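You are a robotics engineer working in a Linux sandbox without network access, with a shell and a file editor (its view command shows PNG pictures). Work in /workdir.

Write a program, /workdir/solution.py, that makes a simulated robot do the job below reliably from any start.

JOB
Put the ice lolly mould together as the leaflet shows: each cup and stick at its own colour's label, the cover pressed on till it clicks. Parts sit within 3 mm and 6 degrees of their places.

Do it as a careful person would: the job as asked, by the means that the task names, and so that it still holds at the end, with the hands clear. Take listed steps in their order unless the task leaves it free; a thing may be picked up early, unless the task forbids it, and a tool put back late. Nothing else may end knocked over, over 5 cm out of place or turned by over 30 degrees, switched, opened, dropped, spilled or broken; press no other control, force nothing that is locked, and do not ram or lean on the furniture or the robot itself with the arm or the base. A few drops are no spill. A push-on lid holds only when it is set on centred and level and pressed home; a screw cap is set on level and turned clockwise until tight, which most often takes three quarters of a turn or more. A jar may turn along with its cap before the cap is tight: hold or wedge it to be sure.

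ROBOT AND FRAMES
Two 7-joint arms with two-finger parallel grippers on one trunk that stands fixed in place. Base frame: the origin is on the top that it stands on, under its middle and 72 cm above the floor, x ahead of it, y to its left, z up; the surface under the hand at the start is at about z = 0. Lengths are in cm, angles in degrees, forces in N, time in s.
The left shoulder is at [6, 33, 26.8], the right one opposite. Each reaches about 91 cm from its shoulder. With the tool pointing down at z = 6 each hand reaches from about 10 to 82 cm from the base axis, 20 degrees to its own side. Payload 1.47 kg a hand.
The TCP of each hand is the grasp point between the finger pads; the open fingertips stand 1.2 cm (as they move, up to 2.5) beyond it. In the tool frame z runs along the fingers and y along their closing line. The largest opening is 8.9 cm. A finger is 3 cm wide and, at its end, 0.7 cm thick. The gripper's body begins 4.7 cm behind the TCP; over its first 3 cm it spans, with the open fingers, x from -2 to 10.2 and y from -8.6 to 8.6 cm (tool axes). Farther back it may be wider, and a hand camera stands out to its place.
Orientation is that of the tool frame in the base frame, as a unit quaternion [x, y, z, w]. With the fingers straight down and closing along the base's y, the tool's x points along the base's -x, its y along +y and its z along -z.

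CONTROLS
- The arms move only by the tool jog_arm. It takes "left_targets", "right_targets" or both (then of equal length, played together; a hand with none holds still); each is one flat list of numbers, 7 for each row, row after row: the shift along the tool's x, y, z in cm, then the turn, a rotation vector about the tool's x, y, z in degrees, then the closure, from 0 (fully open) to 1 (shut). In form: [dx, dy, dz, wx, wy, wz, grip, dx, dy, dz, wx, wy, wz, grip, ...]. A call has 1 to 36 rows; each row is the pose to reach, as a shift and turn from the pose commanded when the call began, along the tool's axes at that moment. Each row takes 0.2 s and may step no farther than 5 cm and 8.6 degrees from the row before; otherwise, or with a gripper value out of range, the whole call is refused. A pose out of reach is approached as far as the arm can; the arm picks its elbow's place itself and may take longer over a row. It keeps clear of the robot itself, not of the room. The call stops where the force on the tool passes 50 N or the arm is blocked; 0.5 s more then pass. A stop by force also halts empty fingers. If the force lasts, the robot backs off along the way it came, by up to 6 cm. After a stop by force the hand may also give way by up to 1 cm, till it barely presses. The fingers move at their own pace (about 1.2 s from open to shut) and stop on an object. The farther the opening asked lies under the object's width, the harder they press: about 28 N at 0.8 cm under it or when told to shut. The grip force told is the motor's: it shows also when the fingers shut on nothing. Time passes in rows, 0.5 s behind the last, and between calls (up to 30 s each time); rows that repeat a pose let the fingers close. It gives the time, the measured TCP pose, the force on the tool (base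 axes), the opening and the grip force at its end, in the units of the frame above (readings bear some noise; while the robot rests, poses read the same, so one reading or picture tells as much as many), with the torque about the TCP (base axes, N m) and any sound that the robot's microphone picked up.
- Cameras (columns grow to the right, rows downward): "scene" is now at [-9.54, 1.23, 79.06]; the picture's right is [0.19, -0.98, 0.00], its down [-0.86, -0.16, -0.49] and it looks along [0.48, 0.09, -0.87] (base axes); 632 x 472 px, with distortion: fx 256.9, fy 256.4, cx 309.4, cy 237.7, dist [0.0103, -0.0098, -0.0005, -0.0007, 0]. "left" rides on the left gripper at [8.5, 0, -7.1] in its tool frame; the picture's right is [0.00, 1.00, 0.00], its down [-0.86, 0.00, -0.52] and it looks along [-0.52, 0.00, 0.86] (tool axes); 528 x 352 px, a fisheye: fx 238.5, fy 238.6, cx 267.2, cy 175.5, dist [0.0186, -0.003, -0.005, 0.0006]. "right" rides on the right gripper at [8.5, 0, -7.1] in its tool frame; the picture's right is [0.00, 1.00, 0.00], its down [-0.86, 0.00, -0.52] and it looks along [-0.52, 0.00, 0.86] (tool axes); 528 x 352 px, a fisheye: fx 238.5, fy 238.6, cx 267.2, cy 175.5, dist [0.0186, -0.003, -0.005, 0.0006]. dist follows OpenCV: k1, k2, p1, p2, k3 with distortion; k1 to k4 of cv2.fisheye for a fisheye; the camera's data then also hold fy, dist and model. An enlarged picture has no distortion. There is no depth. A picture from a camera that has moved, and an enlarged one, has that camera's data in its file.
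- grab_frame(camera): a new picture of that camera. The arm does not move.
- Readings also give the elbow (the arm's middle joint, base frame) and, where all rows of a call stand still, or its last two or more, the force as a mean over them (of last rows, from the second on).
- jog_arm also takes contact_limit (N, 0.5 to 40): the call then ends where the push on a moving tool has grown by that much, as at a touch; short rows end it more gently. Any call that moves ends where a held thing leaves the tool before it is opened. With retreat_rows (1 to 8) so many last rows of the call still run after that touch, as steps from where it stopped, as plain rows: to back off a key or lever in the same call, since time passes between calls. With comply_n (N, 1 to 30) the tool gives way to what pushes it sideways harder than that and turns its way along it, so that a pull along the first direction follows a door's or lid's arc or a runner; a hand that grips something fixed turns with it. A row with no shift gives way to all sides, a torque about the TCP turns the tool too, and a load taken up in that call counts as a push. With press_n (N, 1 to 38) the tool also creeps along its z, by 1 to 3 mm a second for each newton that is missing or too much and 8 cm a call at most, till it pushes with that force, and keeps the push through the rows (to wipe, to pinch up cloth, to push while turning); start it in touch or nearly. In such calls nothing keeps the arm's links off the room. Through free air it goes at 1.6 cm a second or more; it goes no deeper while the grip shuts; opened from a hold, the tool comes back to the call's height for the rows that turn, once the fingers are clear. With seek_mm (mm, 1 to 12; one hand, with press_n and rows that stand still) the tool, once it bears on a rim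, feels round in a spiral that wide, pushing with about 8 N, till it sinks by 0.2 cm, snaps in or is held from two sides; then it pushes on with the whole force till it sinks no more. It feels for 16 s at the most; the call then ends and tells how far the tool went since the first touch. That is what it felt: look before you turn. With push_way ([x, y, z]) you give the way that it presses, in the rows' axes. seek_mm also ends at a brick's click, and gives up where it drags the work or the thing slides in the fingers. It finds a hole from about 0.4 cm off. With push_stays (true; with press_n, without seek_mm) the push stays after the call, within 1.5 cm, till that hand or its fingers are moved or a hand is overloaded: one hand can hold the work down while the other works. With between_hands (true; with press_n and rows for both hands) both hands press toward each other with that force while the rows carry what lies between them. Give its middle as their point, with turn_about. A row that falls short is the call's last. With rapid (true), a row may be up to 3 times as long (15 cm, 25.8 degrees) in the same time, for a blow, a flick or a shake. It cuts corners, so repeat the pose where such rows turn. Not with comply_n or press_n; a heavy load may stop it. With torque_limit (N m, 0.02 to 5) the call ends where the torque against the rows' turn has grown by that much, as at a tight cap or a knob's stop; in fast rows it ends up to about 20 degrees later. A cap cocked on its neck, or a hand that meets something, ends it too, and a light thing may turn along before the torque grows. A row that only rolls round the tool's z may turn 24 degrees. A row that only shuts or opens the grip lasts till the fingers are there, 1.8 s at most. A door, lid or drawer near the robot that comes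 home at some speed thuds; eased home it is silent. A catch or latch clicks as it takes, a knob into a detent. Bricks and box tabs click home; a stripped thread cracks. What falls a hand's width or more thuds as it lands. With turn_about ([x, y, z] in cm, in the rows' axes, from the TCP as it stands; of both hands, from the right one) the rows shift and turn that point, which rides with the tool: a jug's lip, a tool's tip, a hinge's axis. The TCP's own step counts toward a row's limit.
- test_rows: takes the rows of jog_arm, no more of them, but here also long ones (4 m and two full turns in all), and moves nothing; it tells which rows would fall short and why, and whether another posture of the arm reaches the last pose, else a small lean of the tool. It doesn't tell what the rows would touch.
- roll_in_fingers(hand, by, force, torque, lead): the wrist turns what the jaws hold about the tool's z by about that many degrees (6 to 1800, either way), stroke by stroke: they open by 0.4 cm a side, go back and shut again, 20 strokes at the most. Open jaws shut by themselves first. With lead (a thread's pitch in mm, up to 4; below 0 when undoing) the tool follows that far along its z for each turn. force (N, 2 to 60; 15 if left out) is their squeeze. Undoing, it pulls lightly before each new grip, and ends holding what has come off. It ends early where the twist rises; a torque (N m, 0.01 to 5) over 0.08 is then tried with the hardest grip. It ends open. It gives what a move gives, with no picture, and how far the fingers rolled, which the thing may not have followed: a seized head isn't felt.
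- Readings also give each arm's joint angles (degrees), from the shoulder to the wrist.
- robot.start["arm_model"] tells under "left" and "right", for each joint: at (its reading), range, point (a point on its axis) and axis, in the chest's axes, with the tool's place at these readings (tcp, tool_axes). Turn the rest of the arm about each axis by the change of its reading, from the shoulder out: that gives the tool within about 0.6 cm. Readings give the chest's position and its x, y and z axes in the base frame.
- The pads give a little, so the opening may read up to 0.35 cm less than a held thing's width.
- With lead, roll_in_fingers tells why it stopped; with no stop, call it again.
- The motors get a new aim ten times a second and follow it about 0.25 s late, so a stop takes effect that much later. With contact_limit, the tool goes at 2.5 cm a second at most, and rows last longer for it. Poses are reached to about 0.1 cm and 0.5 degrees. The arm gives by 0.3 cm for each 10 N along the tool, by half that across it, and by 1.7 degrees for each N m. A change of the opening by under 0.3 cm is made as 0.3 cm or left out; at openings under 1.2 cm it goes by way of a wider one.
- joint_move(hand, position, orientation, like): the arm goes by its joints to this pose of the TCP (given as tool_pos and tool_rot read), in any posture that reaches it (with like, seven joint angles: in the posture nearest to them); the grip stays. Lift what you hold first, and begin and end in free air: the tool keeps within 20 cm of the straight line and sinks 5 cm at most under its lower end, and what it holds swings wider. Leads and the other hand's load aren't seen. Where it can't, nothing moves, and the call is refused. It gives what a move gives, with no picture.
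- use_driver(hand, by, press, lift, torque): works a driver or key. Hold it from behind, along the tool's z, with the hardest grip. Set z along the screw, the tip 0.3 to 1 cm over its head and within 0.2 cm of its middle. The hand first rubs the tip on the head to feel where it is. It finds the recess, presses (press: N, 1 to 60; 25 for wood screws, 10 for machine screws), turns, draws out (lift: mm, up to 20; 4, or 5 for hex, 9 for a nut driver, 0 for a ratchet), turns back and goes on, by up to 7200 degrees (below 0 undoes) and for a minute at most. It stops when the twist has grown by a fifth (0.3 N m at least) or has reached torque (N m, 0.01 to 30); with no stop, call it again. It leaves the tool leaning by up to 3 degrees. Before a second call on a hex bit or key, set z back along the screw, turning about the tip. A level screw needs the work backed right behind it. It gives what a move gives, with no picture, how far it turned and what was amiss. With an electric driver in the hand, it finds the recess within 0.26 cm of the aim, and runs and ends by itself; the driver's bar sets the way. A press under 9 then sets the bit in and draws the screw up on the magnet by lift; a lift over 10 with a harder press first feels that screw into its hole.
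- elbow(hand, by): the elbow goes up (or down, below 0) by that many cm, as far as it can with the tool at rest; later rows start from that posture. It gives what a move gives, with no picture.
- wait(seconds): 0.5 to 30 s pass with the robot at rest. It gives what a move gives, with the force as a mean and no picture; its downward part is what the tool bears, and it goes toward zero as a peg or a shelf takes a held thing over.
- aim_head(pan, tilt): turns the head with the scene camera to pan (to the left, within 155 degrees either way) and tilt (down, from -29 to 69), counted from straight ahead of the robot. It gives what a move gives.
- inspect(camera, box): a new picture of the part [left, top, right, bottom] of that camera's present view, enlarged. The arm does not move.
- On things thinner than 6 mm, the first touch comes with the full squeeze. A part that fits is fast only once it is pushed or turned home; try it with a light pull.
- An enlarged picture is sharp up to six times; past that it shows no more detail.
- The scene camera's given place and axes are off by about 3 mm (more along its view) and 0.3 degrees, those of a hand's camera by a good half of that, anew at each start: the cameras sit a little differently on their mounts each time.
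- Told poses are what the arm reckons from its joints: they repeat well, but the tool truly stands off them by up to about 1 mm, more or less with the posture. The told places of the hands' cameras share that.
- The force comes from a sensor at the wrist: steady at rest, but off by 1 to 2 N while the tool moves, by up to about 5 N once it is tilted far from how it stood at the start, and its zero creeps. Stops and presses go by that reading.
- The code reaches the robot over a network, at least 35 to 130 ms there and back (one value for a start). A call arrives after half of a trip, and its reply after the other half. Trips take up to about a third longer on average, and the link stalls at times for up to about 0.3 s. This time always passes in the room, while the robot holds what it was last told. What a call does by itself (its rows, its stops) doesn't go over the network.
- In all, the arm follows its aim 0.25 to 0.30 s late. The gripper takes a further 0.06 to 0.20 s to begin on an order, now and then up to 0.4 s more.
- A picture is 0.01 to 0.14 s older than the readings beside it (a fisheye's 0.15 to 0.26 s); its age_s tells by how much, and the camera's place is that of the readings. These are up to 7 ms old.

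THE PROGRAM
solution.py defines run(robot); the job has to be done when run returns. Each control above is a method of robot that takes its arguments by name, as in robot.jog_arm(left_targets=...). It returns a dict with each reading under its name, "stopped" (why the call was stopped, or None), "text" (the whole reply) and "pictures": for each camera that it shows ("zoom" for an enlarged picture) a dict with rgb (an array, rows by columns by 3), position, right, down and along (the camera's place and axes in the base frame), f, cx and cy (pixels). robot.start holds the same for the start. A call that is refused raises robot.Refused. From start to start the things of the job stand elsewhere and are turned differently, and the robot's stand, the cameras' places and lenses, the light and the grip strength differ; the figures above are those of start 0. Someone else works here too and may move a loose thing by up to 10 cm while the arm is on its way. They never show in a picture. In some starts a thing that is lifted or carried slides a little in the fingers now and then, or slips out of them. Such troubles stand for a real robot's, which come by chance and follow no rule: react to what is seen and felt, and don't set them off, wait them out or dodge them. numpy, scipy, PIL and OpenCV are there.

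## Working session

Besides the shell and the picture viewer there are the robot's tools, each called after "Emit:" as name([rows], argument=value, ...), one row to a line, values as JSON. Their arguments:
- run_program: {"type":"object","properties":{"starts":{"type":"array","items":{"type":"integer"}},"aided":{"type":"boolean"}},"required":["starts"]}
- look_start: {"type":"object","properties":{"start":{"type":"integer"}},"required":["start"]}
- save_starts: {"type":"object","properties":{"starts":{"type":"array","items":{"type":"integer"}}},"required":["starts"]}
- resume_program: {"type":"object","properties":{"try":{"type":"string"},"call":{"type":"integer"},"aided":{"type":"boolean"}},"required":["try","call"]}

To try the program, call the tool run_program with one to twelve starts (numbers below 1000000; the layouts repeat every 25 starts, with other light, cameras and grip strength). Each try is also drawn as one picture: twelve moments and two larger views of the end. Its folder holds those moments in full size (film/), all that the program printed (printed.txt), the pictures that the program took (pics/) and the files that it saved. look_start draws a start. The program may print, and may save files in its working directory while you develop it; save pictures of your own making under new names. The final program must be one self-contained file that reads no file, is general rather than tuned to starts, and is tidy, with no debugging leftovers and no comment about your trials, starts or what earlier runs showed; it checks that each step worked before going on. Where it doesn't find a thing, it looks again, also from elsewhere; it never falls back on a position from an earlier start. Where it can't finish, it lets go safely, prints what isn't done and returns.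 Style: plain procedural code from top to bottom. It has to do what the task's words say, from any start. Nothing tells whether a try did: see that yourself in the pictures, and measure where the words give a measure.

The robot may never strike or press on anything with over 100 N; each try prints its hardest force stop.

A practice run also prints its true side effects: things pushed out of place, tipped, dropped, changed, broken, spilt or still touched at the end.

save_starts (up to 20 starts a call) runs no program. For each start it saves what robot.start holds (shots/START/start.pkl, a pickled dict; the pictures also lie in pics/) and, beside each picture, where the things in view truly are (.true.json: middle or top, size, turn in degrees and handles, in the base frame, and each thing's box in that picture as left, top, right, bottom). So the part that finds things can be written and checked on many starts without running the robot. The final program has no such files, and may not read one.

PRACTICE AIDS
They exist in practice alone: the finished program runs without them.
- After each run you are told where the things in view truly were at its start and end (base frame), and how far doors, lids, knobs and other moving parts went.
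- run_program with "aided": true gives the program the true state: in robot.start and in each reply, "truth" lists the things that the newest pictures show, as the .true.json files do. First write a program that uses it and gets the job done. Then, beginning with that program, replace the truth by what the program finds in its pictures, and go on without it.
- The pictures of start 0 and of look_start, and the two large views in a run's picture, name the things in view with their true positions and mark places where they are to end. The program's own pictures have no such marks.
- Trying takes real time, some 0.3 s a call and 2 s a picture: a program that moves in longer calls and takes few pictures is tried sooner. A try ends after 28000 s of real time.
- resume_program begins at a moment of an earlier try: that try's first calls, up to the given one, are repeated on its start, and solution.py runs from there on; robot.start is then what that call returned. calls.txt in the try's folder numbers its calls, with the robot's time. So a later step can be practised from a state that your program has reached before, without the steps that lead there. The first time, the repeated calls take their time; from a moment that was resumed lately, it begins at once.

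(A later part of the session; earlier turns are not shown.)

```bash
cd /workdir && sed -n '/^89 /,$p' runs/025_start200/log.txt | grep -v "locate \(yellow\|purple\|green\|orange\|wood\)" | sed 's/ q \[.*\]  *\(dq [0-9]*\)*/ /' | cut -c1-170 | head -150
```

```text
89 picture #23 right wide f 238
      locate cover (39.53 8.42 7.01 yaw -15.1 tilt 0.0) share 0.36 err 0.63 -0.98 1.41 ang 83.9 truetilt 0 0.4s
      ASKEW cover views 3 (38.70 9.14 5.43 yaw -98.7 tilt 0.8) share 0.92 err -0.20 -0.26 -0.17 ang 0.8 truetilt 0 2.1s
--- pick_up cover
## Trying again: neither hand can get at the cover.
--- mount cover
--- survey cover
90 t190 joint_move right (31.19 -13.21 29.19 yaw -165.6 tilt 145.1) w 7.18 F [-0.1, -0.6, 0.3]   
91 t192 joint_move right (25.30 -20.19 39.86 yaw -177.3 tilt 110.3) w 7.18 F [0.1, -0.2, 0.0]   
92 t194 joint_move right (30.36 -22.32 55.76 yaw 169.0 tilt 156.9) w 7.18 F [-0.1, -0.1, -0.4]   
93 t196 joint_move right (23.73 -33.00 73.96 yaw 135.9 tilt 149.8) w 7.18 F [0.1, 0.1, 0.1]   
94 picture #24 scene zoom f 693
95 picture #25 scene zoom f 682
96 picture #26 scene zoom f 742
      locate rack (39.81 8.95 -0.00 yaw -14.7 tilt 0.0) share 0.93 err 0.21 -0.45 -0.00 ang 0.3 truetilt 0 2.1s
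      locate rack (39.80 8.95 -0.00 yaw -14.7 tilt 0.0) share 0.95 err 0.20 -0.45 -0.00 ang 0.3 truetilt 0 1.3s
      locate rack (39.79 8.95 -0.00 yaw -14.7 tilt 0.0) share 0.94 err 0.19 -0.45 -0.00 ang 0.3 truetilt 0 0.9s
      locate cover (39.38 9.22 7.00 yaw -14.6 tilt 0.0) share 0.39 err 0.48 -0.18 1.40 ang 84.4 truetilt 0 0.2s
      locate cover (39.38 9.21 7.00 yaw -14.7 tilt 0.0) share 0.43 err 0.48 -0.19 1.40 ang 84.3 truetilt 0 0.2s
      locate cover (39.74 9.11 7.00 yaw -14.8 tilt 0.0) share 0.38 err 0.84 -0.29 1.40 ang 84.2 truetilt 0 0.2s
97 t205 joint_move left (38.73 35.23 64.94 yaw -53.7 tilt 159.8) w 8.89 F [0.5, -0.2, 0.4]   
98 t206 joint_move left (46.65 26.20 47.27 yaw -50.1 tilt 169.9) w 8.89 F [0.4, -0.2, 0.2]   
99 t208 joint_move left (42.42 18.51 25.96 yaw -45.0 tilt 179.7) w 8.89 F [0.1, -0.1, -0.3]   
100 picture #27 left wide f 238
      locate cover (39.31 9.49 7.00 yaw -14.9 tilt 0.0) share 0.41 err 0.41 0.09 1.40 ang 84.1 truetilt 0 0.9s
      ASKEW cover views 2 (38.79 9.54 5.49 yaw 81.1 tilt 1.5) share 0.92 err -0.11 0.14 -0.11 ang 1.5 truetilt 0 3.6s
--- pick_up cover
101 t218 joint_move left (39.54 13.07 22.24 yaw 81.9 tilt 159.6) w 8.89 F [0.7, 0.9, -0.5]   
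102 t219 jog_arm left (39.54 13.08 22.25 yaw 81.9 tilt 159.6) w 7.6 F [0.7, 0.9, -0.4] 
103 picture #28 left wide f 238
      locate cover (38.76 9.72 5.60 yaw 81.1 tilt 0.6) share 0.87 err -0.14 0.32 -0.00 ang 0.6 truetilt 0 0.8s
      locate rack (39.48 9.61 -0.09 yaw -14.9 tilt 0.0) share 0.91 err -0.12 0.21 -0.09 ang 0.1 truetilt 0 1.1s
104 t222 jog_arm left (39.26 13.14 13.40 yaw 81.0 tilt 160.6) w 7.6 F [0.5, 1.1, -0.4] 
105 picture #29 left zoom f 325
      refit cover (38.68 9.63 5.43 yaw 81.2 tilt 0.4) share 0.93 moved 0.21 0.2 err -0.22 0.23 -0.17 ang 0.4 truetilt 0
      refit cover (38.68 9.63 5.43 yaw 81.2 tilt 0.4) share 0.93 moved 0.21 0.2 err -0.22 0.23 -0.17 ang 0.4 truetilt 0
106 t223 jog_arm left (39.19 13.09 13.21 yaw 81.0 tilt 160.6) w 7.6 F [0.6, 0.8, -0.4] 
107 t226 jog_arm left (39.20 13.10 8.93 yaw 81.0 tilt 160.6) w 7.6 F [0.6, 1.5, 0.6] guarded stopped in row 9 (left hand): the force on the tool changed by as much 
108 t227 jog_arm left (39.42 13.17 9.33 yaw 81.1 tilt 160.7) w 5.73 F [0.7, 2.4, 7.9] 
109 t229 jog_arm left (39.39 13.23 18.04 yaw 81.0 tilt 160.6) w 5.73 F [0.7, 1.2, -1.2] 
--- put_in left
110 t232 joint_move left (46.56 22.30 17.77 yaw -15.1 tilt 159.9) w 5.73 F [-0.6, 0.2, -1.8]   
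--- check_grip left left
111 picture #30 left zoom f 259
      fit None (43.10 23.03 14.47 yaw -13.0 tilt 0.3) share 0.40 step [ 0.01 -0.17 -0.03] [ 0.6 -0.   2. ] err 0.57 0.03 0.32 ang 3.6 truetilt 2
      fit None (42.94 23.01 14.27 yaw -11.4 tilt 0.9) share 0.60 step [-0.15 -0.05 -0.2 ] [0.5 0.3 1.6] err 0.41 0.02 0.12 ang 2.8 truetilt 2
      fit None (42.47 23.26 14.04 yaw -10.5 tilt 1.8) share 0.86 step [-0.51  0.14 -0.23] [0.3 1.2 0.9] err -0.06 0.27 -0.11 ang 3.7 truetilt 2
      fit None (42.47 23.26 14.04 yaw -10.4 tilt 1.8) share 0.86 step [-0. -0. -0.] [-0.1  0.   0. ] err -0.06 0.26 -0.11 ang 3.7 truetilt 2
      fit None (43.07 23.03 14.22 yaw -10.9 tilt 1.7) share 0.54 step [ 0.37  0.02 -0.35] [-0.2 -5.   0.6] err 0.54 0.04 0.07 ang 3.6 truetilt 2
      fit None (43.08 23.03 14.22 yaw -10.8 tilt 1.6) share 0.54 step [ 0. -0.  0.] [-0. -0.  0.] err 0.54 0.03 0.07 ang 3.6 truetilt 2
      fit None (42.47 23.26 14.04 yaw -10.5 tilt 1.9) share 0.86 step [-0.73  0.17  0.17] [0.7 7.2 0.8] err -0.06 0.27 -0.11 ang 3.7 truetilt 2
      fit None (42.47 23.26 14.04 yaw -10.4 tilt 1.8) share 0.86 step [-0. -0. -0.] [-0.1  0.   0. ] err -0.06 0.26 -0.11 ang 3.7 truetilt 2
      fit None (42.25 23.25 15.22 yaw -11.9 tilt 16.3) share 0.37 step [-0.3   0.06 -0.01] [ 0.   0.9 -0.6] err -0.28 0.26 1.07 ang 18.4 truetilt 2
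      fit None (42.25 23.31 15.22 yaw -12.1 tilt 16.4) share 0.37 step [-0.02  0.05 -0.01] [-0.   0.1 -0.2] err -0.29 0.32 1.07 ang 18.5 truetilt 2
      fit None (43.52 22.87 13.56 yaw -10.7 tilt 15.1) share 0.40 step [-0.04  0.02  0.06] [ 0.2 -0.4  0.4] err 0.99 -0.13 -0.59 ang 13.1 truetilt 2
      fit None (43.52 22.86 13.56 yaw -10.7 tilt 15.0) share 0.42 step [-0.01 -0.01  0.  ] [-0.  0.  0.] err 0.98 -0.13 -0.59 ang 13.1 truetilt 2
      fit None (43.07 23.03 14.21 yaw -10.9 tilt 1.7) share 0.53 step [0.12 0.05 0.65] [0.2 1.  0.5] err 0.54 0.04 0.06 ang 3.6 truetilt 2
      fit None (43.08 23.03 14.22 yaw -10.8 tilt 1.6) share 0.54 step [ 0. -0.  0.] [-0. -0.  0.] err 0.54 0.03 0.07 ang 3.6 truetilt 2
      fit None (43.07 23.04 14.21 yaw -10.9 tilt 1.7) share 0.54 step [0.29 0.04 0.33] [-0.2 -4.9  0.6] err 0.54 0.04 0.06 ang 3.6 truetilt 2
      fit None (43.08 23.03 14.22 yaw -10.8 tilt 1.6) share 0.54 step [ 0.01 -0.01  0.01] [-0. -0.  0.] err 0.54 0.03 0.07 ang 3.6 truetilt 2
      fit None (42.77 23.11 14.14 yaw -11.5 tilt 0.8) share 0.58 step [-0.33  0.08  0.93] [ 0.3  5.9 -0.3] err 0.24 0.11 -0.01 ang 2.8 truetilt 2
      fit None (42.48 23.26 14.05 yaw -10.5 tilt 1.8) share 0.86 step [-0.31  0.09 -0.1 ] [0.3 1.2 1. ] err -0.05 0.26 -0.10 ang 3.6 truetilt 2
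      fit None (42.90 23.32 14.50 yaw -12.0 tilt 6.9) share 0.39 step [0.31 0.26 0.13] [-0.5 -8.5 -0.5] err 0.37 0.33 0.35 ang 9.1 truetilt 2
      fit None (42.91 23.35 14.50 yaw -12.2 tilt 6.7) share 0.41 step [ 0.01  0.03 -0.  ] [-0.1 -0.2 -0.2] err 0.38 0.35 0.35 ang 9.0 truetilt 2
      fit None (43.43 23.03 12.39 yaw -10.9 tilt 14.7) share 0.36 step [-0.27  0.16 -0.37] [ 0.2 -0.   0.2] err 0.90 0.04 -1.76 ang 12.7 truetilt 2
      fit None (43.39 23.07 12.39 yaw -10.7 tilt 14.4) share 0.40 step [-0.05  0.03  0.01] [0.2 0.3 0.2] err 0.85 0.08 -1.76 ang 12.4 truetilt 2
      fit None (42.57 22.80 12.66 yaw -11.3 tilt 0.8) share 0.25 step [-0.32 -0.28 -0.1 ] [-0.  -0.3  0.1] err 0.04 -0.19 -1.49 ang 2.5 truetilt 2
      fit None (42.52 22.75 12.63 yaw -11.0 tilt 0.9) share 0.26 step [-0.04 -0.06 -0.03] [0.1 0.3 0.3] err -0.02 -0.25 -1.52 ang 2.7 truetilt 2
      fit None (42.95 23.11 13.88 yaw -11.2 tilt 4.2) share 0.39 step [0.11 0.1  0.79] [-0.1 -2.3  0.2] err 0.42 0.12 -0.27 ang 6.3 truetilt 2
      fit None (43.06 23.13 14.03 yaw -10.5 tilt 2.6) share 0.47 step [0.09 0.04 0.16] [ 0.1 -1.8  0.8] err 0.53 0.14 -0.12 ang 4.5 truetilt 2
      fit None (43.23 22.85 12.61 yaw -10.9 tilt 5.4) share 0.29 step [ 0.09 -0.08  0.15] [0.2 0.3 0.4] err 0.69 -0.14 -1.54 ang 3.6 truetilt 2
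      fit None (43.23 22.84 12.61 yaw -10.9 tilt 5.5) share 0.30 step [ 0.   -0.02 -0.  ] [ 0.  -0.   0.1] err 0.69 -0.16 -1.54 ang 3.6 truetilt 2
      fit None (42.80 23.10 13.97 yaw -13.3 tilt 11.8) share 0.35 step [0.18 0.04 0.37] [-0.4 -3.5 -1.8] err 0.27 0.11 -0.18 ang 14.2 truetilt 2
      fit None (42.80 23.13 13.97 yaw -13.8 tilt 11.8) share 0.35 step [-0.    0.03  0.  ] [-0.1 -0.1 -0.5] err 0.27 0.14 -0.18 ang 14.3 truetilt 2
      fit None (43.51 22.84 11.93 yaw -10.6 tilt 17.0) share 0.38 step [-0.08 -0.01 -0.07] [ 0.2 -2.4  0.6] err 0.98 -0.15 -2.22 ang 15.1 truetilt 2
      fit None (43.51 22.83 11.93 yaw -10.5 tilt 17.1) share 0.38 step [-0.   -0.01 -0.  ] [ 0.1 -0.   0.1] err 0.98 -0.16 -2.22 ang 15.1 truetilt 2
112 picture #31 left wide f 238
      locate rack (36.16 10.41 -0.02 yaw -15.6 tilt 0.0) share 0.73 err -4.34 1.51 -0.02 ang 0.4 truetilt 0 0.7s
## Trying again: the rack has been moved.
113 t235 jog_arm left (46.58 22.31 18.48 yaw -15.0 tilt 159.9) w 5.73 F [-0.4, 0.6, -1.9] 
--- mount cover
--- put_in left
114 t236 joint_move left (44.89 22.30 18.36 yaw -20.7 tilt 161.5) w 5.73 F [-0.5, -0.2, -1.8]   
--- check_grip left left
115 picture #32 left zoom f 273
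      fit None (40.97 23.56 14.54 yaw -15.7 tilt 0.4) share 0.86 step [-0.02  0.04  0.02] [-0.2 -0.1 -0.1] err -0.06 0.27 -0.01 ang 2.0 truetilt 2
      fit None (40.97 23.56 14.54 yaw -15.7 tilt 0.5) share 0.89 step [ 0.01 -0.    0.01] [-0.1 -0.1 -0. ] err -0.06 0.27 -0.01 ang 1.9 truetilt 2
116 picture #33 left wide f 238
      locate rack (36.06 10.38 -0.02 yaw -15.5 tilt 0.0) share 0.70 err -4.44 1.48 -0.02 ang 0.5 truetilt 0 1.3s
117 picture #34 left zoom f 200
      refit rack (36.06 10.35 -0.02 yaw -15.3 tilt 0.0) share 0.69 moved 0.03 0.1 err -4.44 1.45 -0.02 ang 0.7 truetilt 0
      refit rack (36.07 10.35 -0.02 yaw -15.3 tilt 0.0) share 0.69 moved 0.03 0.1 err -4.43 1.45 -0.02 ang 0.7 truetilt 0
118 t239 jog_arm left (39.96 9.03 18.24 yaw -20.1 tilt 161.2) w 5.73 F [-0.2, 0.2, -2.2] 
119 t242 jog_arm left (39.99 9.09 14.32 yaw -20.3 tilt 161.3) w 5.73 F [-0.4, 0.5, -2.0] guarded  
120 t245 jog_arm left (40.03 9.08 11.16 yaw -20.1 tilt 161.3) w 5.73 F [-0.4, 0.6, -1.0] guarded stopped in row 13 (left hand): the force on the tool changed by as muc 
121 t246 jog_arm left (40.03 9.08 11.16 yaw -20.1 tilt 161.3) w 7.72 F [-0.4, 0.4, -1.5] 
122 t247 jog_arm left (39.96 9.12 16.52 yaw -20.1 tilt 161.4) w 7.72 F [-0.6, 0.0, -1.3] 
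--- press_cover left
123 t249 jog_arm left (39.97 9.11 16.53 yaw -20.1 tilt 161.3) w 0.0 F [-0.6, 0.1, -1.4] 
124 t251 jog_arm left (35.98 10.42 14.36 yaw -15.2 tilt 179.6) w 0.0 F [0.2, 0.2, -0.3] 
125 t253 jog_arm left (35.98 10.38 12.02 yaw -15.3 tilt 179.6) w 0.0 F [0.1, -0.1, 0.6] guarded stopped in row 10 (left hand): the force on the tool changed by as muc 
126 t254 jog_arm left (36.01 10.36 12.02 yaw -15.3 tilt 179.7) w 0.0 F [-0.2, 0.4, 3.9] 
127 t255 jog_arm left (36.13 10.30 12.04 yaw -15.3 tilt 179.6) w 0.0 F [-1.3, 1.4, 9.9] 
128 t256 jog_arm left (36.14 10.30 12.03 yaw -15.3 tilt 179.6) w 0.0 F [-2.9, 2.7, 14.2] 
129 t256 jog_arm left (36.24 10.20 12.01 yaw -15.2 tilt 179.6) w 0.0 F [-3.2, 3.0, 19.0] 
130 t257 jog_arm left (36.25 10.19 12.01 yaw -15.2 tilt 179.6) w 0.0 F [-5.0, 4.4, 23.8] 
131 t258 jog_arm left (36.31 10.16 12.00 yaw -15.3 tilt 179.6) w 0.0 F [-6.6, 5.8, 30.0] 
132 t258 jog_arm left (36.31 10.16 12.00 yaw -15.3 tilt 179.6) w 0.0 F [-6.9, 6.1, 33.7] 
133 t259 jog_arm left (36.32 10.15 11.99 yaw -15.3 tilt 179.6) w 0.0 F [-8.7, 7.5, 38.3] 
134 t260 jog_arm left (36.51 10.01 11.99 yaw -15.3 tilt 179.5) w 0.0 F [-6.9, 6.2, 42.4] 
135 t261 jog_arm left (36.52 10.01 11.98 yaw -15.3 tilt 179.4) w 0.0 F [-9.4, 6.6, 47.0] 
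136 t262 jog_arm left (35.91 10.37 14.53 yaw -15.2 tilt 179.8) w 0.0 F [-0.3, 0.6, -0.2] 
137 picture #35 left zoom f 220
--- check_place cover
      refit rack (36.69 10.27 0.00 yaw -15.6 tilt 0.0) share 0.89 moved 0.63 0.2 err -3.51 1.27 0.00 ang 0.4 truetilt 0
      fit None (36.43 10.19 7.41 yaw -14.3 tilt 5.4) share 0.64 step [-0.23 -0.15  0.41] [-0.1 -5.4  1.3] err 0.26 0.11 -0.24 ang 2.2 truetilt 4
## Trying again: the cover does not sit in its place.
138 t263 jog_arm left (35.93 10.33 16.92 yaw -15.2 tilt 179.8) w 0.0 F [-0.1, 0.3, -0.6] 
--- mount cover
139 t264 joint_move left (36.68 10.26 20.44 yaw -15.7 tilt 179.7) w 0.0 F [0.1, 0.0, -0.6]   
--- press_cover left
140 t265 jog_arm left (36.70 10.27 20.49 yaw -15.7 tilt 179.7) w 0.0 F [-0.2, 0.1, -0.5] 
141 t267 jog_arm left (36.67 10.29 14.36 yaw -15.7 tilt 179.8) w 0.0 F [0.1, 0.4, -0.7] 
142 t270 jog_arm left (36.73 10.24 11.98 yaw -15.7 tilt 179.8) w 0.0 F [0.3, 0.1, -0.4] guarded stopped in row 11 (left hand): the force on the tool changed by as muc 
143 t270 jog_arm left (36.75 10.28 11.98 yaw -15.7 tilt 179.7) w 0.0 F [-0.2, -0.5, 3.7] 
144 t271 jog_arm left (36.77 10.25 11.97 yaw -15.7 tilt 179.8) w 0.0 F [-1.6, 2.7, 10.6] 
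145 t272 jog_arm left (36.78 10.25 11.97 yaw -15.6 tilt 179.8) w 0.0 F [-3.4, 2.4, 14.9] 
146 t273 jog_arm left (36.88 10.18 11.95 yaw -15.6 tilt 179.8) w 0.0 F [-3.5, 4.0, 20.6] 
147 t273 jog_arm left (36.89 10.17 11.94 yaw -15.6 tilt 179.8) w 0.0 F [-5.6, 5.5, 25.8] 
148 t274 jog_arm left (37.04 10.06 11.94 yaw -15.6 tilt 179.7) w 0.0 F [-5.3, 3.7, 30.5] 
149 t275 jog_arm left (37.05 10.05 11.94 yaw -15.6 tilt 179.8) w 0.0 F [-7.0, 4.8, 34.9] 
150 t276 jog_arm left (37.06 10.05 11.93 yaw -15.6 tilt 179.7) w 0.0 F [-8.8, 6.2, 39.4] 
151 t276 jog_arm left (37.07 10.04 11.92 yaw -15.7 tilt 179.6) w 0.0 F [-11.3, 8.2, 45.9] 
152 t277 jog_arm left (37.11 10.04 11.93 yaw -15.7 tilt 179.4) w 0.0 F [-0.3, 0.0, 0.2] stopped in row 1 (left hand): the force on the tool passed its limit a 
153 t278 jog_arm left (37.05 10.08 16.91 yaw -15.7 tilt 179.6) w 0.0 F [-0.1, 0.2, -0.5] 
154 picture #36 left zoom f 233
--- check_place cover
      refit rack (36.76 10.17 0.03 yaw -15.5 tilt 0.0) share 0.93 moved 0.12 0.0 err -3.44 1.27 0.03 ang 0.5 truetilt 0
      fit None (36.57 10.04 7.29 yaw -14.6 tilt 1.3) share 0.82 step [-0.14 -0.18  0.26] [ 0.8 -0.9  0.9] err 0.00 0.25 -0.26 ang 3.2 truetilt 4
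## Trying again: the cover has not clicked.
--- mount cover
155 t280 joint_move left (47.38 18.44 33.64 yaw -0.4 tilt 178.1) w 0.0 F [0.2, 0.1, -0.4]   
156 t282 joint_move left (47.17 32.80 49.53 yaw 16.4 tilt 178.6) w 0.0 F [0.3, 0.1, -0.3]   
157 t284 joint_move left (35.73 43.74 61.11 yaw 35.9 tilt 179.7) w 0.0 F [0.2, -0.2, -0.3]   
158 t286 joint_move right (36.49 -23.84 78.26 yaw 117.5 tilt 133.9) w 7.18 F [-1.2, 0.2, 0.4]   
159 t288 joint_move right (41.86 -7.92 81.34 yaw 112.3 tilt 117.3) w 7.18 F [-0.3, 0.3, -0.1]   
160 t290 joint_move right (33.69 9.14 84.29 yaw 150.3 tilt 109.5) w 7.18 F [-0.4, 0.4, -0.2]   
161 t291 joint_move right (26.13 13.13 92.64 yaw -174.3 tilt 86.2) w 7.18 F [0.0, 0.0, -0.2]   
162 t292 joint_move right (28.35 7.51 101.20 yaw -138.2 tilt 55.2) w 7.18 F [0.1, 0.4, -0.7]   
163 t294 joint_move right (30.17 30.46 58.22 yaw 176.6 tilt 119.3) w 7.18 F [0.4, -0.3, -0.4]   
```

```bash
cd /workdir && cat runs/025_start213/printed.txt | cut -c1-200; grep -v "locate \(yellow\|purple\|green\|orange\|wood\)" runs/025_start213/log.txt | grep -v "fit None" | sed 's/ q \[.*\]  *\(dq [0-9]*\)*/ /' | cut -c1-150 | sed -n '/^36 /,/^42 /p;/^98 /,$p' | head -90
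```

```text
[21] Trying again: TEST DROP of the cover at u=0.0.
[40] Trying again: the cover has slipped out of the fingers.
[75] Trying again: TEST DROP of the cover at u=0.0.
[116] Trying again: the cover does not sit in its place.
[128] mounted 1 pictures 28 real 367 sim 248.5
36 t75 jog_arm left (25.52 -7.77 7.35 yaw -88.4 tilt 179.7) w 6.8 F [0.1, -0.1, 0.5] 
37 t77 jog_arm left (25.48 -7.80 2.91 yaw -88.4 tilt 179.8) w 6.8 F [0.3, -0.2, 0.1] guarded  
38 t79 jog_arm left (25.47 -7.77 2.88 yaw -88.4 tilt 179.8) w 4.8 F [0.2, -0.3, 0.5] 
39 t81 jog_arm left (25.44 -7.71 7.43 yaw -88.2 tilt 179.7) w 4.8 F [0.0, 0.1, -0.6] guarded  
40 t83 jog_arm left (25.43 -7.67 17.49 yaw -88.4 tilt 179.8) w 3.79 F [0.0, 0.2, 0.2] stopped in row 6 (left hand): the held thing left the tool; the 
## Trying again: the cover has slipped out of the fingers.
--- mount cover
--- survey cover
41 t85 joint_move left (44.52 4.57 33.68 yaw -60.1 tilt 179.9) w 3.79 F [0.3, 0.0, -0.1]   
42 t87 joint_move left (48.52 26.88 49.39 yaw -31.9 tilt 179.6) w 3.79 F [0.8, 0.1, -0.1]   
98 t203 jog_arm left (30.71 7.37 3.28 yaw -88.8 tilt 135.2) w 5.6 F [0.3, 0.1, 0.5] 
99 t205 jog_arm left (30.66 7.33 17.86 yaw -88.9 tilt 135.2) w 5.6 F [0.3, 0.3, -0.9] 
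--- put_in left
100 t207 joint_move left (26.98 1.66 17.72 yaw -99.5 tilt 135.1) w 5.6 F [0.2, 0.5, -1.4]   
--- check_grip left left
101 picture #24 left zoom f 224
102 picture #25 left wide f 238
      locate rack (40.25 -3.51 -0.01 yaw -99.0 tilt 0.1) share 0.96 err 0.15 -0.01 -0.01 ang 0.1 truetilt 0 1.4s
103 picture #26 left zoom f 199
      refit rack (40.24 -3.50 -0.00 yaw -99.1 tilt 0.1) share 0.99 moved 0.02 0.1 err 0.14 -0.00 -0.00 ang 0.1 truetilt 0
      refit rack (40.24 -3.50 -0.00 yaw -99.1 tilt 0.1) share 0.99 moved 0.02 0.1 err 0.14 -0.00 -0.00 ang 0.1 truetilt 0
104 t210 jog_arm left (40.60 -0.61 17.66 yaw -99.4 tilt 135.5) w 5.6 F [0.2, 0.0, -1.6] 
105 t212 jog_arm left (40.61 -0.61 13.72 yaw -99.4 tilt 135.4) w 5.6 F [0.0, 0.0, -1.2] guarded  
106 t216 jog_arm left (40.63 -0.60 10.40 yaw -99.1 tilt 135.2) w 5.6 F [0.3, 0.3, 0.3] guarded stopped in row 13 (left hand): the force on the tool ch
107 t217 jog_arm left (40.62 -0.60 10.39 yaw -99.6 tilt 135.2) w 7.64 F [0.2, 0.0, -0.3] 
108 t219 jog_arm left (40.57 -0.58 16.67 yaw -99.6 tilt 135.4) w 7.64 F [0.3, -0.3, -0.5] 
--- press_cover left
109 t221 jog_arm left (40.52 -0.59 16.72 yaw -99.5 tilt 135.3) w 0.0 F [0.3, 0.5, -0.3] 
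110 t223 jog_arm left (40.25 -3.49 14.31 yaw -98.9 tilt 179.2) w 0.0 F [0.2, 0.0, 0.5] 
111 t226 jog_arm left (40.23 -3.43 11.49 yaw -98.8 tilt 179.5) w 0.0 F [0.3, 0.1, 0.7] guarded stopped in row 12 (left hand): the force on the tool ch
112 t227 jog_arm left (40.24 -3.55 11.53 yaw -98.8 tilt 179.3) w 0.0 F [0.2, 1.4, 4.2] 
113 t228 jog_arm left (40.26 -3.57 11.51 yaw -98.8 tilt 179.3) w 0.0 F [-0.4, 1.9, 9.7] 
114 t229 jog_arm left (40.36 -3.64 11.39 yaw -98.9 tilt 179.2) w 0.0 F [0.1, 1.8, 11.9] ['heard: snap']
115 t230 jog_arm left (40.37 -3.54 16.37 yaw -98.8 tilt 179.3) w 0.0 F [0.0, -0.1, 0.4] 
116 picture #27 left zoom f 222
--- check_place cover
      refit rack (40.76 -2.37 -0.00 yaw -99.2 tilt 0.1) share 0.90 moved 1.25 0.1 err 0.46 1.33 -0.00 ang 0.2 truetilt 0
## Trying again: the cover does not sit in its place.
--- mount cover
117 t232 joint_move left (53.62 10.97 34.54 yaw -72.4 tilt 170.2) w 0.0 F [0.1, 0.4, -0.4]   
118 t233 joint_move left (53.51 28.71 51.34 yaw -50.4 tilt 161.8) w 0.0 F [0.5, 0.4, -0.2]   
119 t235 joint_move left (43.49 40.23 64.17 yaw -33.9 tilt 155.0) w 0.0 F [-0.2, 0.6, -0.3]   
120 t236 joint_move left (31.39 42.54 71.55 yaw -21.7 tilt 150.8) w 0.0 F [0.0, 0.4, -0.5]   
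121 t238 joint_move left (22.67 39.03 73.99 yaw -13.2 tilt 149.8) w 0.0 F [0.1, 0.2, 0.1]   
122 t240 joint_move right (43.09 -31.81 63.86 yaw -76.8 tilt 159.9) w 7.15 F [0.1, -0.4, 0.7]   
123 t242 joint_move right (50.63 -15.27 43.79 yaw -87.0 tilt 170.1) w 7.15 F [0.5, -0.6, 0.8]   
124 t243 joint_move right (40.62 -2.43 20.45 yaw -99.1 tilt 179.8) w 7.15 F [0.5, -0.2, 0.5]   
125 picture #28 right zoom f 298
--- check_place cover
      refit rack (40.31 -3.22 0.05 yaw -99.3 tilt 0.0) share 0.84 moved 0.97 0.2 err 0.01 0.48 0.05 ang 0.3 truetilt 0
126 t246 joint_move right (50.51 -15.84 35.73 yaw -119.2 tilt 179.8) w 7.15 F [0.2, -0.2, 0.2]   
127 t247 joint_move right (48.47 -32.64 50.32 yaw -139.8 tilt 179.6) w 7.15 F [0.3, -0.1, 0.4]   
128 t248 joint_move right (35.58 -43.77 61.18 yaw -160.5 tilt 180.0) w 7.15 F [0.0, -0.3, 0.6]   
places {'cover': np.float64(0.0), 'orange cup': np.float64(-6.9), 'orange stick': np.float64(-6.9), 'green cup': np.float64(-2.3), 'green stick': np.f
## mounted 1 pictures 28 real 367 sim 248.5
```

```bash
cd /workdir && cat tmp/drop3.py; cat src/p3_finding.py
```

```text
# ================= drop test: like the real slips, during the lift or the first stretch of travel =================
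_dropped = []; _put_in = put_in
DROP = {'cup': 1.0, 'cover': 1.0, 'stick': 1.0}
def put_in(hand):
    name, held = loads[hand]
    rnd = _S.setdefault('rnd', np.random.default_rng(int(abs(things['rack'][0, 3]) * 1e4)))
    if _dropped.count(name) < 2 and rnd.uniform() < DROP[kind_of(name)]:
        _dropped.append(name)
        u = 0 if rnd.uniform() < 0.35 else rnd.uniform(0.1, 0.9)
        here = tool(hand) @ held; step = (things['rack'] @ places[name] - here)[:3, 3] * [1, 1, 0]
        ok = u == 0 or start_way(hand, [[shift(*step * u) @ shift(*here[:3, 3]) @ turn(z=yaw) @ shift(*-here[:3, 3]) @ tool(hand)] for yaw in rnd.uniform(-50, 50, 4)], width(hand) + PLAY) is not None
        if ok:
            del loads[hand]; things[name] = shift(*(tool(hand) @ held)[:2, 3]); lost.add(name)
            v = tool(hand)[:3, :3].T @ (unit(step) * 1.5 if u else np.array([0, 0, 0.8]))
            c = rig[hand]['closure'] = float(np.clip(1 - (width(hand) + 1.5) / OPEN, 0, 1))
            call('jog_arm', **{hand + '_targets': np.ravel([[*v * k, 0, 0, 0, c] for k in (1, 2, 3)]).tolist()}); rig[hand]['aim'] = tool(hand)
            raise Setback(f'TEST DROP of the {name} at u={u:.1f}')
    _dropped.append(name)
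    return _put_in(hand)
_mount3 = mount
def mount(name):
    if name == 'cover': _mount3(name)

# ---------------------------------------------------------------- finding things anywhere on the table

# The table's plane is searched on this grid.
CORNER, CELL = np.array([-25.0, -100.0]), 0.25
GRID = np.moveaxis(np.mgrid[:560, :800], 0, -1) * CELL + CORNER


def plan_view(picture, colour, height, stride=1):
    """A colour's map laid over the grid at this height, and where the picture covers the grid."""
    grid = GRID[::stride, ::stride]
    if (height, stride) not in picture:
        picture[height, stride] = project(picture, np.dstack([grid, np.full(grid.shape[:2], height)]))
    pixels = picture[height, stride]
    return read(tint(picture, colour), pixels), in_frame(picture, pixels)


def find_table(picture):
    """The table's far right corner, where the walls meet, as a pose whose x points through the far wall."""
    redness, covered = plan_view(picture, 'red', 0.0, 2)
    near = covered & (np.linalg.norm(GRID[::2, ::2] - [30, 0], axis=-1) < 40)
    wood = covered & (np.abs(redness - np.percentile(redness[near], 75)) < 0.09)
    wood = cv2.morphologyEx(wood.astype(np.uint8), cv2.MORPH_OPEN, np.ones((7, 7)))
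    _, patches, stats, _ = cv2.connectedComponentsWithStats(wood)
    points = GRID[::2, ::2][(patches > 0) & (stats[patches, 4] > 300)]

    def sharpness(yaw):
        along = points @ turn(z=yaw)[:2, :2] + np.random.default_rng(0).uniform(-0.25, 0.25, points.shape)
        return sum(np.square(np.diff(np.histogram(a, np.arange(-200, 200))[0])).sum() for a in along.T)

    yaw = max(np.arange(-90, 0), key=sharpness)
    facing = min(turn(z=yaw), turn(z=yaw + 90), key=lambda pose: np.ptp(points @ pose[:2, 0]))
    points = points @ facing[:2, :2]
    return facing @ shift(points[:, 0].max(), points[:, 1].min())


def straddles(corners, pitch=2.0):
    """Pairs of points just within and just beyond the edges of a flat face."""
    normal = np.cross(corners[1] - corners[0], corners[2] - corners[1])
    pairs = []
    for a, b in zip(corners, np.roll(corners, -1, 0)):
        outward = unit(np.cross(b - a, normal))
        count = max(round(np.linalg.norm(b - a) / pitch), 1)
        pairs += [a + (b - a) * (k + 0.5) / count + np.outer([-0.7, 0.7], outward) for k in range(count)]
    return np.array(pairs)


# For each large thing: the colour that sets it off, by how much, and where.
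OUTLINES = {
    'leaflet': ('grey', 0.2, straddles(np.array([[-21, -9.5, 0], [21, -9.5, 0], [21, 5.3, 26.5], [-21, 5.3, 26.5]]), 4)),
    'rack': ('grey', 0.25, np.vstack([straddles(ring(12.0, 3.6, 0, RACK_TOP))]
                                     + [straddles(ring(1.43, 2.53, 0, RACK_TOP, x=x))[:, ::-1] for x in HOLES])),
    'cover': ('grey', 0.6, straddles(ring(11.7, 2.8, 0, COVER_TOP))),
    'stand': ('wood', 0.7, straddles(ring(10.5, 2.8, 0, STAND_TOP))),
}


def large_guesses(picture, kind):
    """The likeliest poses of a large thing, from the contrast along its outline."""
    colour, contrast, pairs = OUTLINES[kind]
    layers = {}
    for z in set(pairs[..., 2].round(1).ravel()):
        values, covered = plan_view(picture, colour, z, 2)
        layers[z] = np.pad(np.where(covered, values / contrast, np.nan), 60, constant_values=np.nan)
    rows, columns = GRID[::2, ::2].shape[:2]
    yaws, scores = np.arange(-180, 0, 3), []
    for yaw in yaws:
        cells = np.round(carry(turn(z=yaw), pairs)[..., :2] / (2 * CELL)).astype(int) + 60
        score = np.zeros((rows // 2, columns // 2), np.float32)
        for cell, heights in zip(cells, pairs[..., 2].round(1)):
            inner, outer = (layers[z][i:i + rows:2, j:j + columns:2] for (i, j), z in zip(cell, heights))
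            score += np.fmin(np.fmax(inner - outer, 0), 1)
        scores.append(score / len(pairs))
    scores, guesses = np.array(scores), []
    for _ in range(5):
        k, i, j = np.unravel_index(np.argmax(scores), scores.shape)
        guesses.append((scores[k, i, j], on_table(*GRID[4 * i, 4 * j], yaws[k])))
        scores[:, max(i - 2, 0):i + 3, max(j - 2, 0):j + 3] = 0
    return guesses


def resting(kind, tipped):
    """The pose in which a part that is tipped this way touches the table, with its middle over the origin."""
    points = carry(tipped, corners_of(SHAPES[kind]))
    return shift(*-(points.min(0) + points.max(0))[:2] / 2, -points[:, 2].min()) @ tipped


# How the coloured parts may rest: their kind, their pose, which of their solids show, and the turn that repeats it.
RESTS = [('cup', np.eye(4), slice(None), 180), ('cup', resting('cup', turn(x=180)), slice(None), 180),
         ('cup', resting('cup', turn(y=85.4)), slice(None), 360), ('cup', resting('cup', turn(x=84.1)), slice(None), 360),
         ('stick', shift(z=STAND_TOP - BLADE), slice(0, 2), 180),
         ('stick', resting('stick', turn(y=-104.3)), slice(None), 360)]


def silhouette(picture, bodies, pose, centre, size):
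    """A square of the grid round `centre` that shows what these solids hide of the table."""
    eye, canvas = picture['position'], np.zeros((size, size), np.uint8)
    for body in bodies:
        rays = carry(pose, body['points']) - eye
        cells = (eye[:2] + rays[:, :2] * eye[2] / np.maximum(-rays[:, 2:], 1) - centre) / CELL + (size - 1) / 2
        cv2.fillConvexPoly(canvas, cv2.convexHull(np.round(16 * cells[:, ::-1]).astype(np.int32)), 1, shift=4)
    return canvas


def small_guesses(picture, colour):
    """For each patch of a colour: how well the part that suits it best covers it, its kind and its pose."""
    values, covered = plan_view(picture, colour, 0.0)
    mask = cv2.morphologyEx((covered & (values > 0.4)).astype(np.uint8), cv2.MORPH_CLOSE, np.ones((3, 3)))
    count, patches, stats, centres = cv2.connectedComponentsWithStats(mask)
    eye, guesses = picture['position'], []
    for k in 1 + np.argsort(-stats[1:, 4])[:8]:
        if stats[k, 4] * CELL ** 2 < 7:
            break
        size = int(np.clip(2 * stats[k, 2:4].max(), 60, 240))
        patch = cv2.getRectSubPix((patches == k).astype(np.float32), (size, size), tuple(centres[k]))
        centre, options = CORNER + CELL * centres[k, ::-1], []
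        for kind, rest, shown, period in RESTS:
            nearer = 1 - carry(rest, SHAPES[kind]['solids'][0]['points']).mean(0)[2] / eye[2]
            for yaw in range(0, period, 12):
                pose = on_table(*eye[:2] + (centre - eye[:2]) * nearer, yaw) @ rest
                for _ in range(2):
                    drawn = silhouette(picture, SHAPES[kind]['solids'][shown], pose, centre, size)
                    sums = cv2.moments(drawn)
                    off = np.array([sums['m01'], sums['m10']]) / (sums['m00'] + 1e-6) - (size - 1) / 2
                    pose = shift(*-off * CELL * nearer) @ pose
                options.append((np.minimum(drawn, patch).sum() / np.maximum(drawn, patch).sum(), kind, pose))
        guesses.append(sorted(options, key=lambda option: -option[0]))
    return guesses


# ---------------------------------------------------------------- finding a part that lies askew


def patch_rays(picture, colour, lookalikes, chances, random):
    """Lines of sight into the likeliest patch of a colour that the lookalikes do not account for, and round it.

    `chances` rates each cell of the grid. Gives the rays and their weights, which add up to 1 within the patch
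    and are negative round it.
    """
    def widened(mask, cells):
        return cv2.dilate(mask.astype(np.uint8), np.ones((2 * cells + 1,) * 2)) > 0

    def rays_to(spots):
        return unit(np.column_stack([spots, np.zeros(len(spots))]) - picture['position'])

    values, covered = plan_view(picture, colour, 0.0)
    covered &= chances > 0
    mask = covered & (values > 0.4)
    accounted = mask.copy()
    accounted[mask] = np.isfinite(free_lengths(picture['position'], rays_to(GRID[mask]), lookalikes))
    covered &= ~widened(accounted, 3)
    mask &= covered
    _, patches = cv2.connectedComponents(widened(mask, 5).astype(np.uint8))
    inside = mask & (patches == np.argmax(np.bincount(patches[mask], chances[mask], 1)))
    around = covered & widened(inside, 7) & ~widened(mask, 1)
    if min(inside.sum(), around.sum()) * CELL ** 2 < 4:
        return None
    spots = np.vstack([random.choice(GRID[inside], 150), random.choice(GRID[around], 250)])
    return rays_to(spots), np.repeat([1 / 150, -around.sum() / inside.sum() / 250], [150, 250])


def cover_scores(kind, places, turns, eye, rays, weights, lengths):
    """How well a part covers a patch, and no more, at each of many poses; the rays are free for these lengths."""
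    origins = np.einsum('ni,nij->jn', eye - places, turns)[..., None].astype(np.float32)
    rates = 1 / (np.moveaxis(turns, 2, 0).astype(np.float32) @ rays.T.astype(np.float32) + 1e-9)
    shown = np.zeros(rates.shape[1:], bool)
    for centre, half in SHAPES[kind]['blocks']:
        ends = [((centre[:3, 3] + side * half).astype(np.float32)[:, None, None] - origins) * rates for side in (-1, 1)]
        shown |= np.minimum(*ends).max(0) < np.minimum(np.maximum(*ends).min(0), lengths.astype(np.float32))
    return shown @ weights


def askew_guesses(kind, views, random):
    """The poses in which a part best covers its patches in several views: each an eye, rays, weights and lengths."""
    aims = [unit(rays[weights > 0].mean(0)) for _, rays, weights, _ in views]
    across = [np.eye(3) - np.outer(aim, aim) for aim in aims]
    centre = np.linalg.solve(sum(across) + 1e-6 * np.eye(3), sum(a @ view[0] for a, view in zip(across, views)))
    middle, brood = middle_of(SHAPES[kind]), 12
    sizes = np.maximum(np.ptp(corners_of(SHAPES[kind]), axis=0) / 3 - 2.4, 0.6)

    def rate(middles, turns):
        lowest = middles[:, 2] + (turns.as_matrix()[:, 2] @ (corners_of(SHAPES[kind]) - middle).T).min(1)
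        covered = [cover_scores(kind, middles - turns.apply(middle), turns.as_matrix(), *view) for view in views]
        return np.mean(covered, 0) - 0.2 * np.maximum(-0.3 - lowest, 0)

    turns = Rotation.from_quat(random.normal(size=(2500, 4)))
    middles = centre + turns.apply(sizes * random.normal(size=(2500, 3)))
    scores = rate(middles, turns)
    for spread in np.geomspace(1, 0.12, 14):
        parents = np.repeat(np.argsort(-scores)[:int(150 * spread ** 1.2)], brood)
        noise = spread * random.normal(size=(len(parents), 6))
        noise[::brood] = 0
        middles = middles[parents] + turns[parents].apply(np.sqrt(0.6 * sizes) * noise[:, :3])
        turns = Rotation.from_rotvec(0.25 * noise[:, 3:]) * turns[parents]
        scores = rate(middles, turns)
        best = scores.reshape(-1, brood).argmax(1) + np.arange(0, len(scores), brood)
        middles, turns, scores = middles[best], turns[best], scores[best]
    return [(scores[k], shift(*middles[k]) @ turn(*turns[k].as_rotvec(degrees=True)) @ shift(*-middle))
            for k in np.argsort(-scores)]
```

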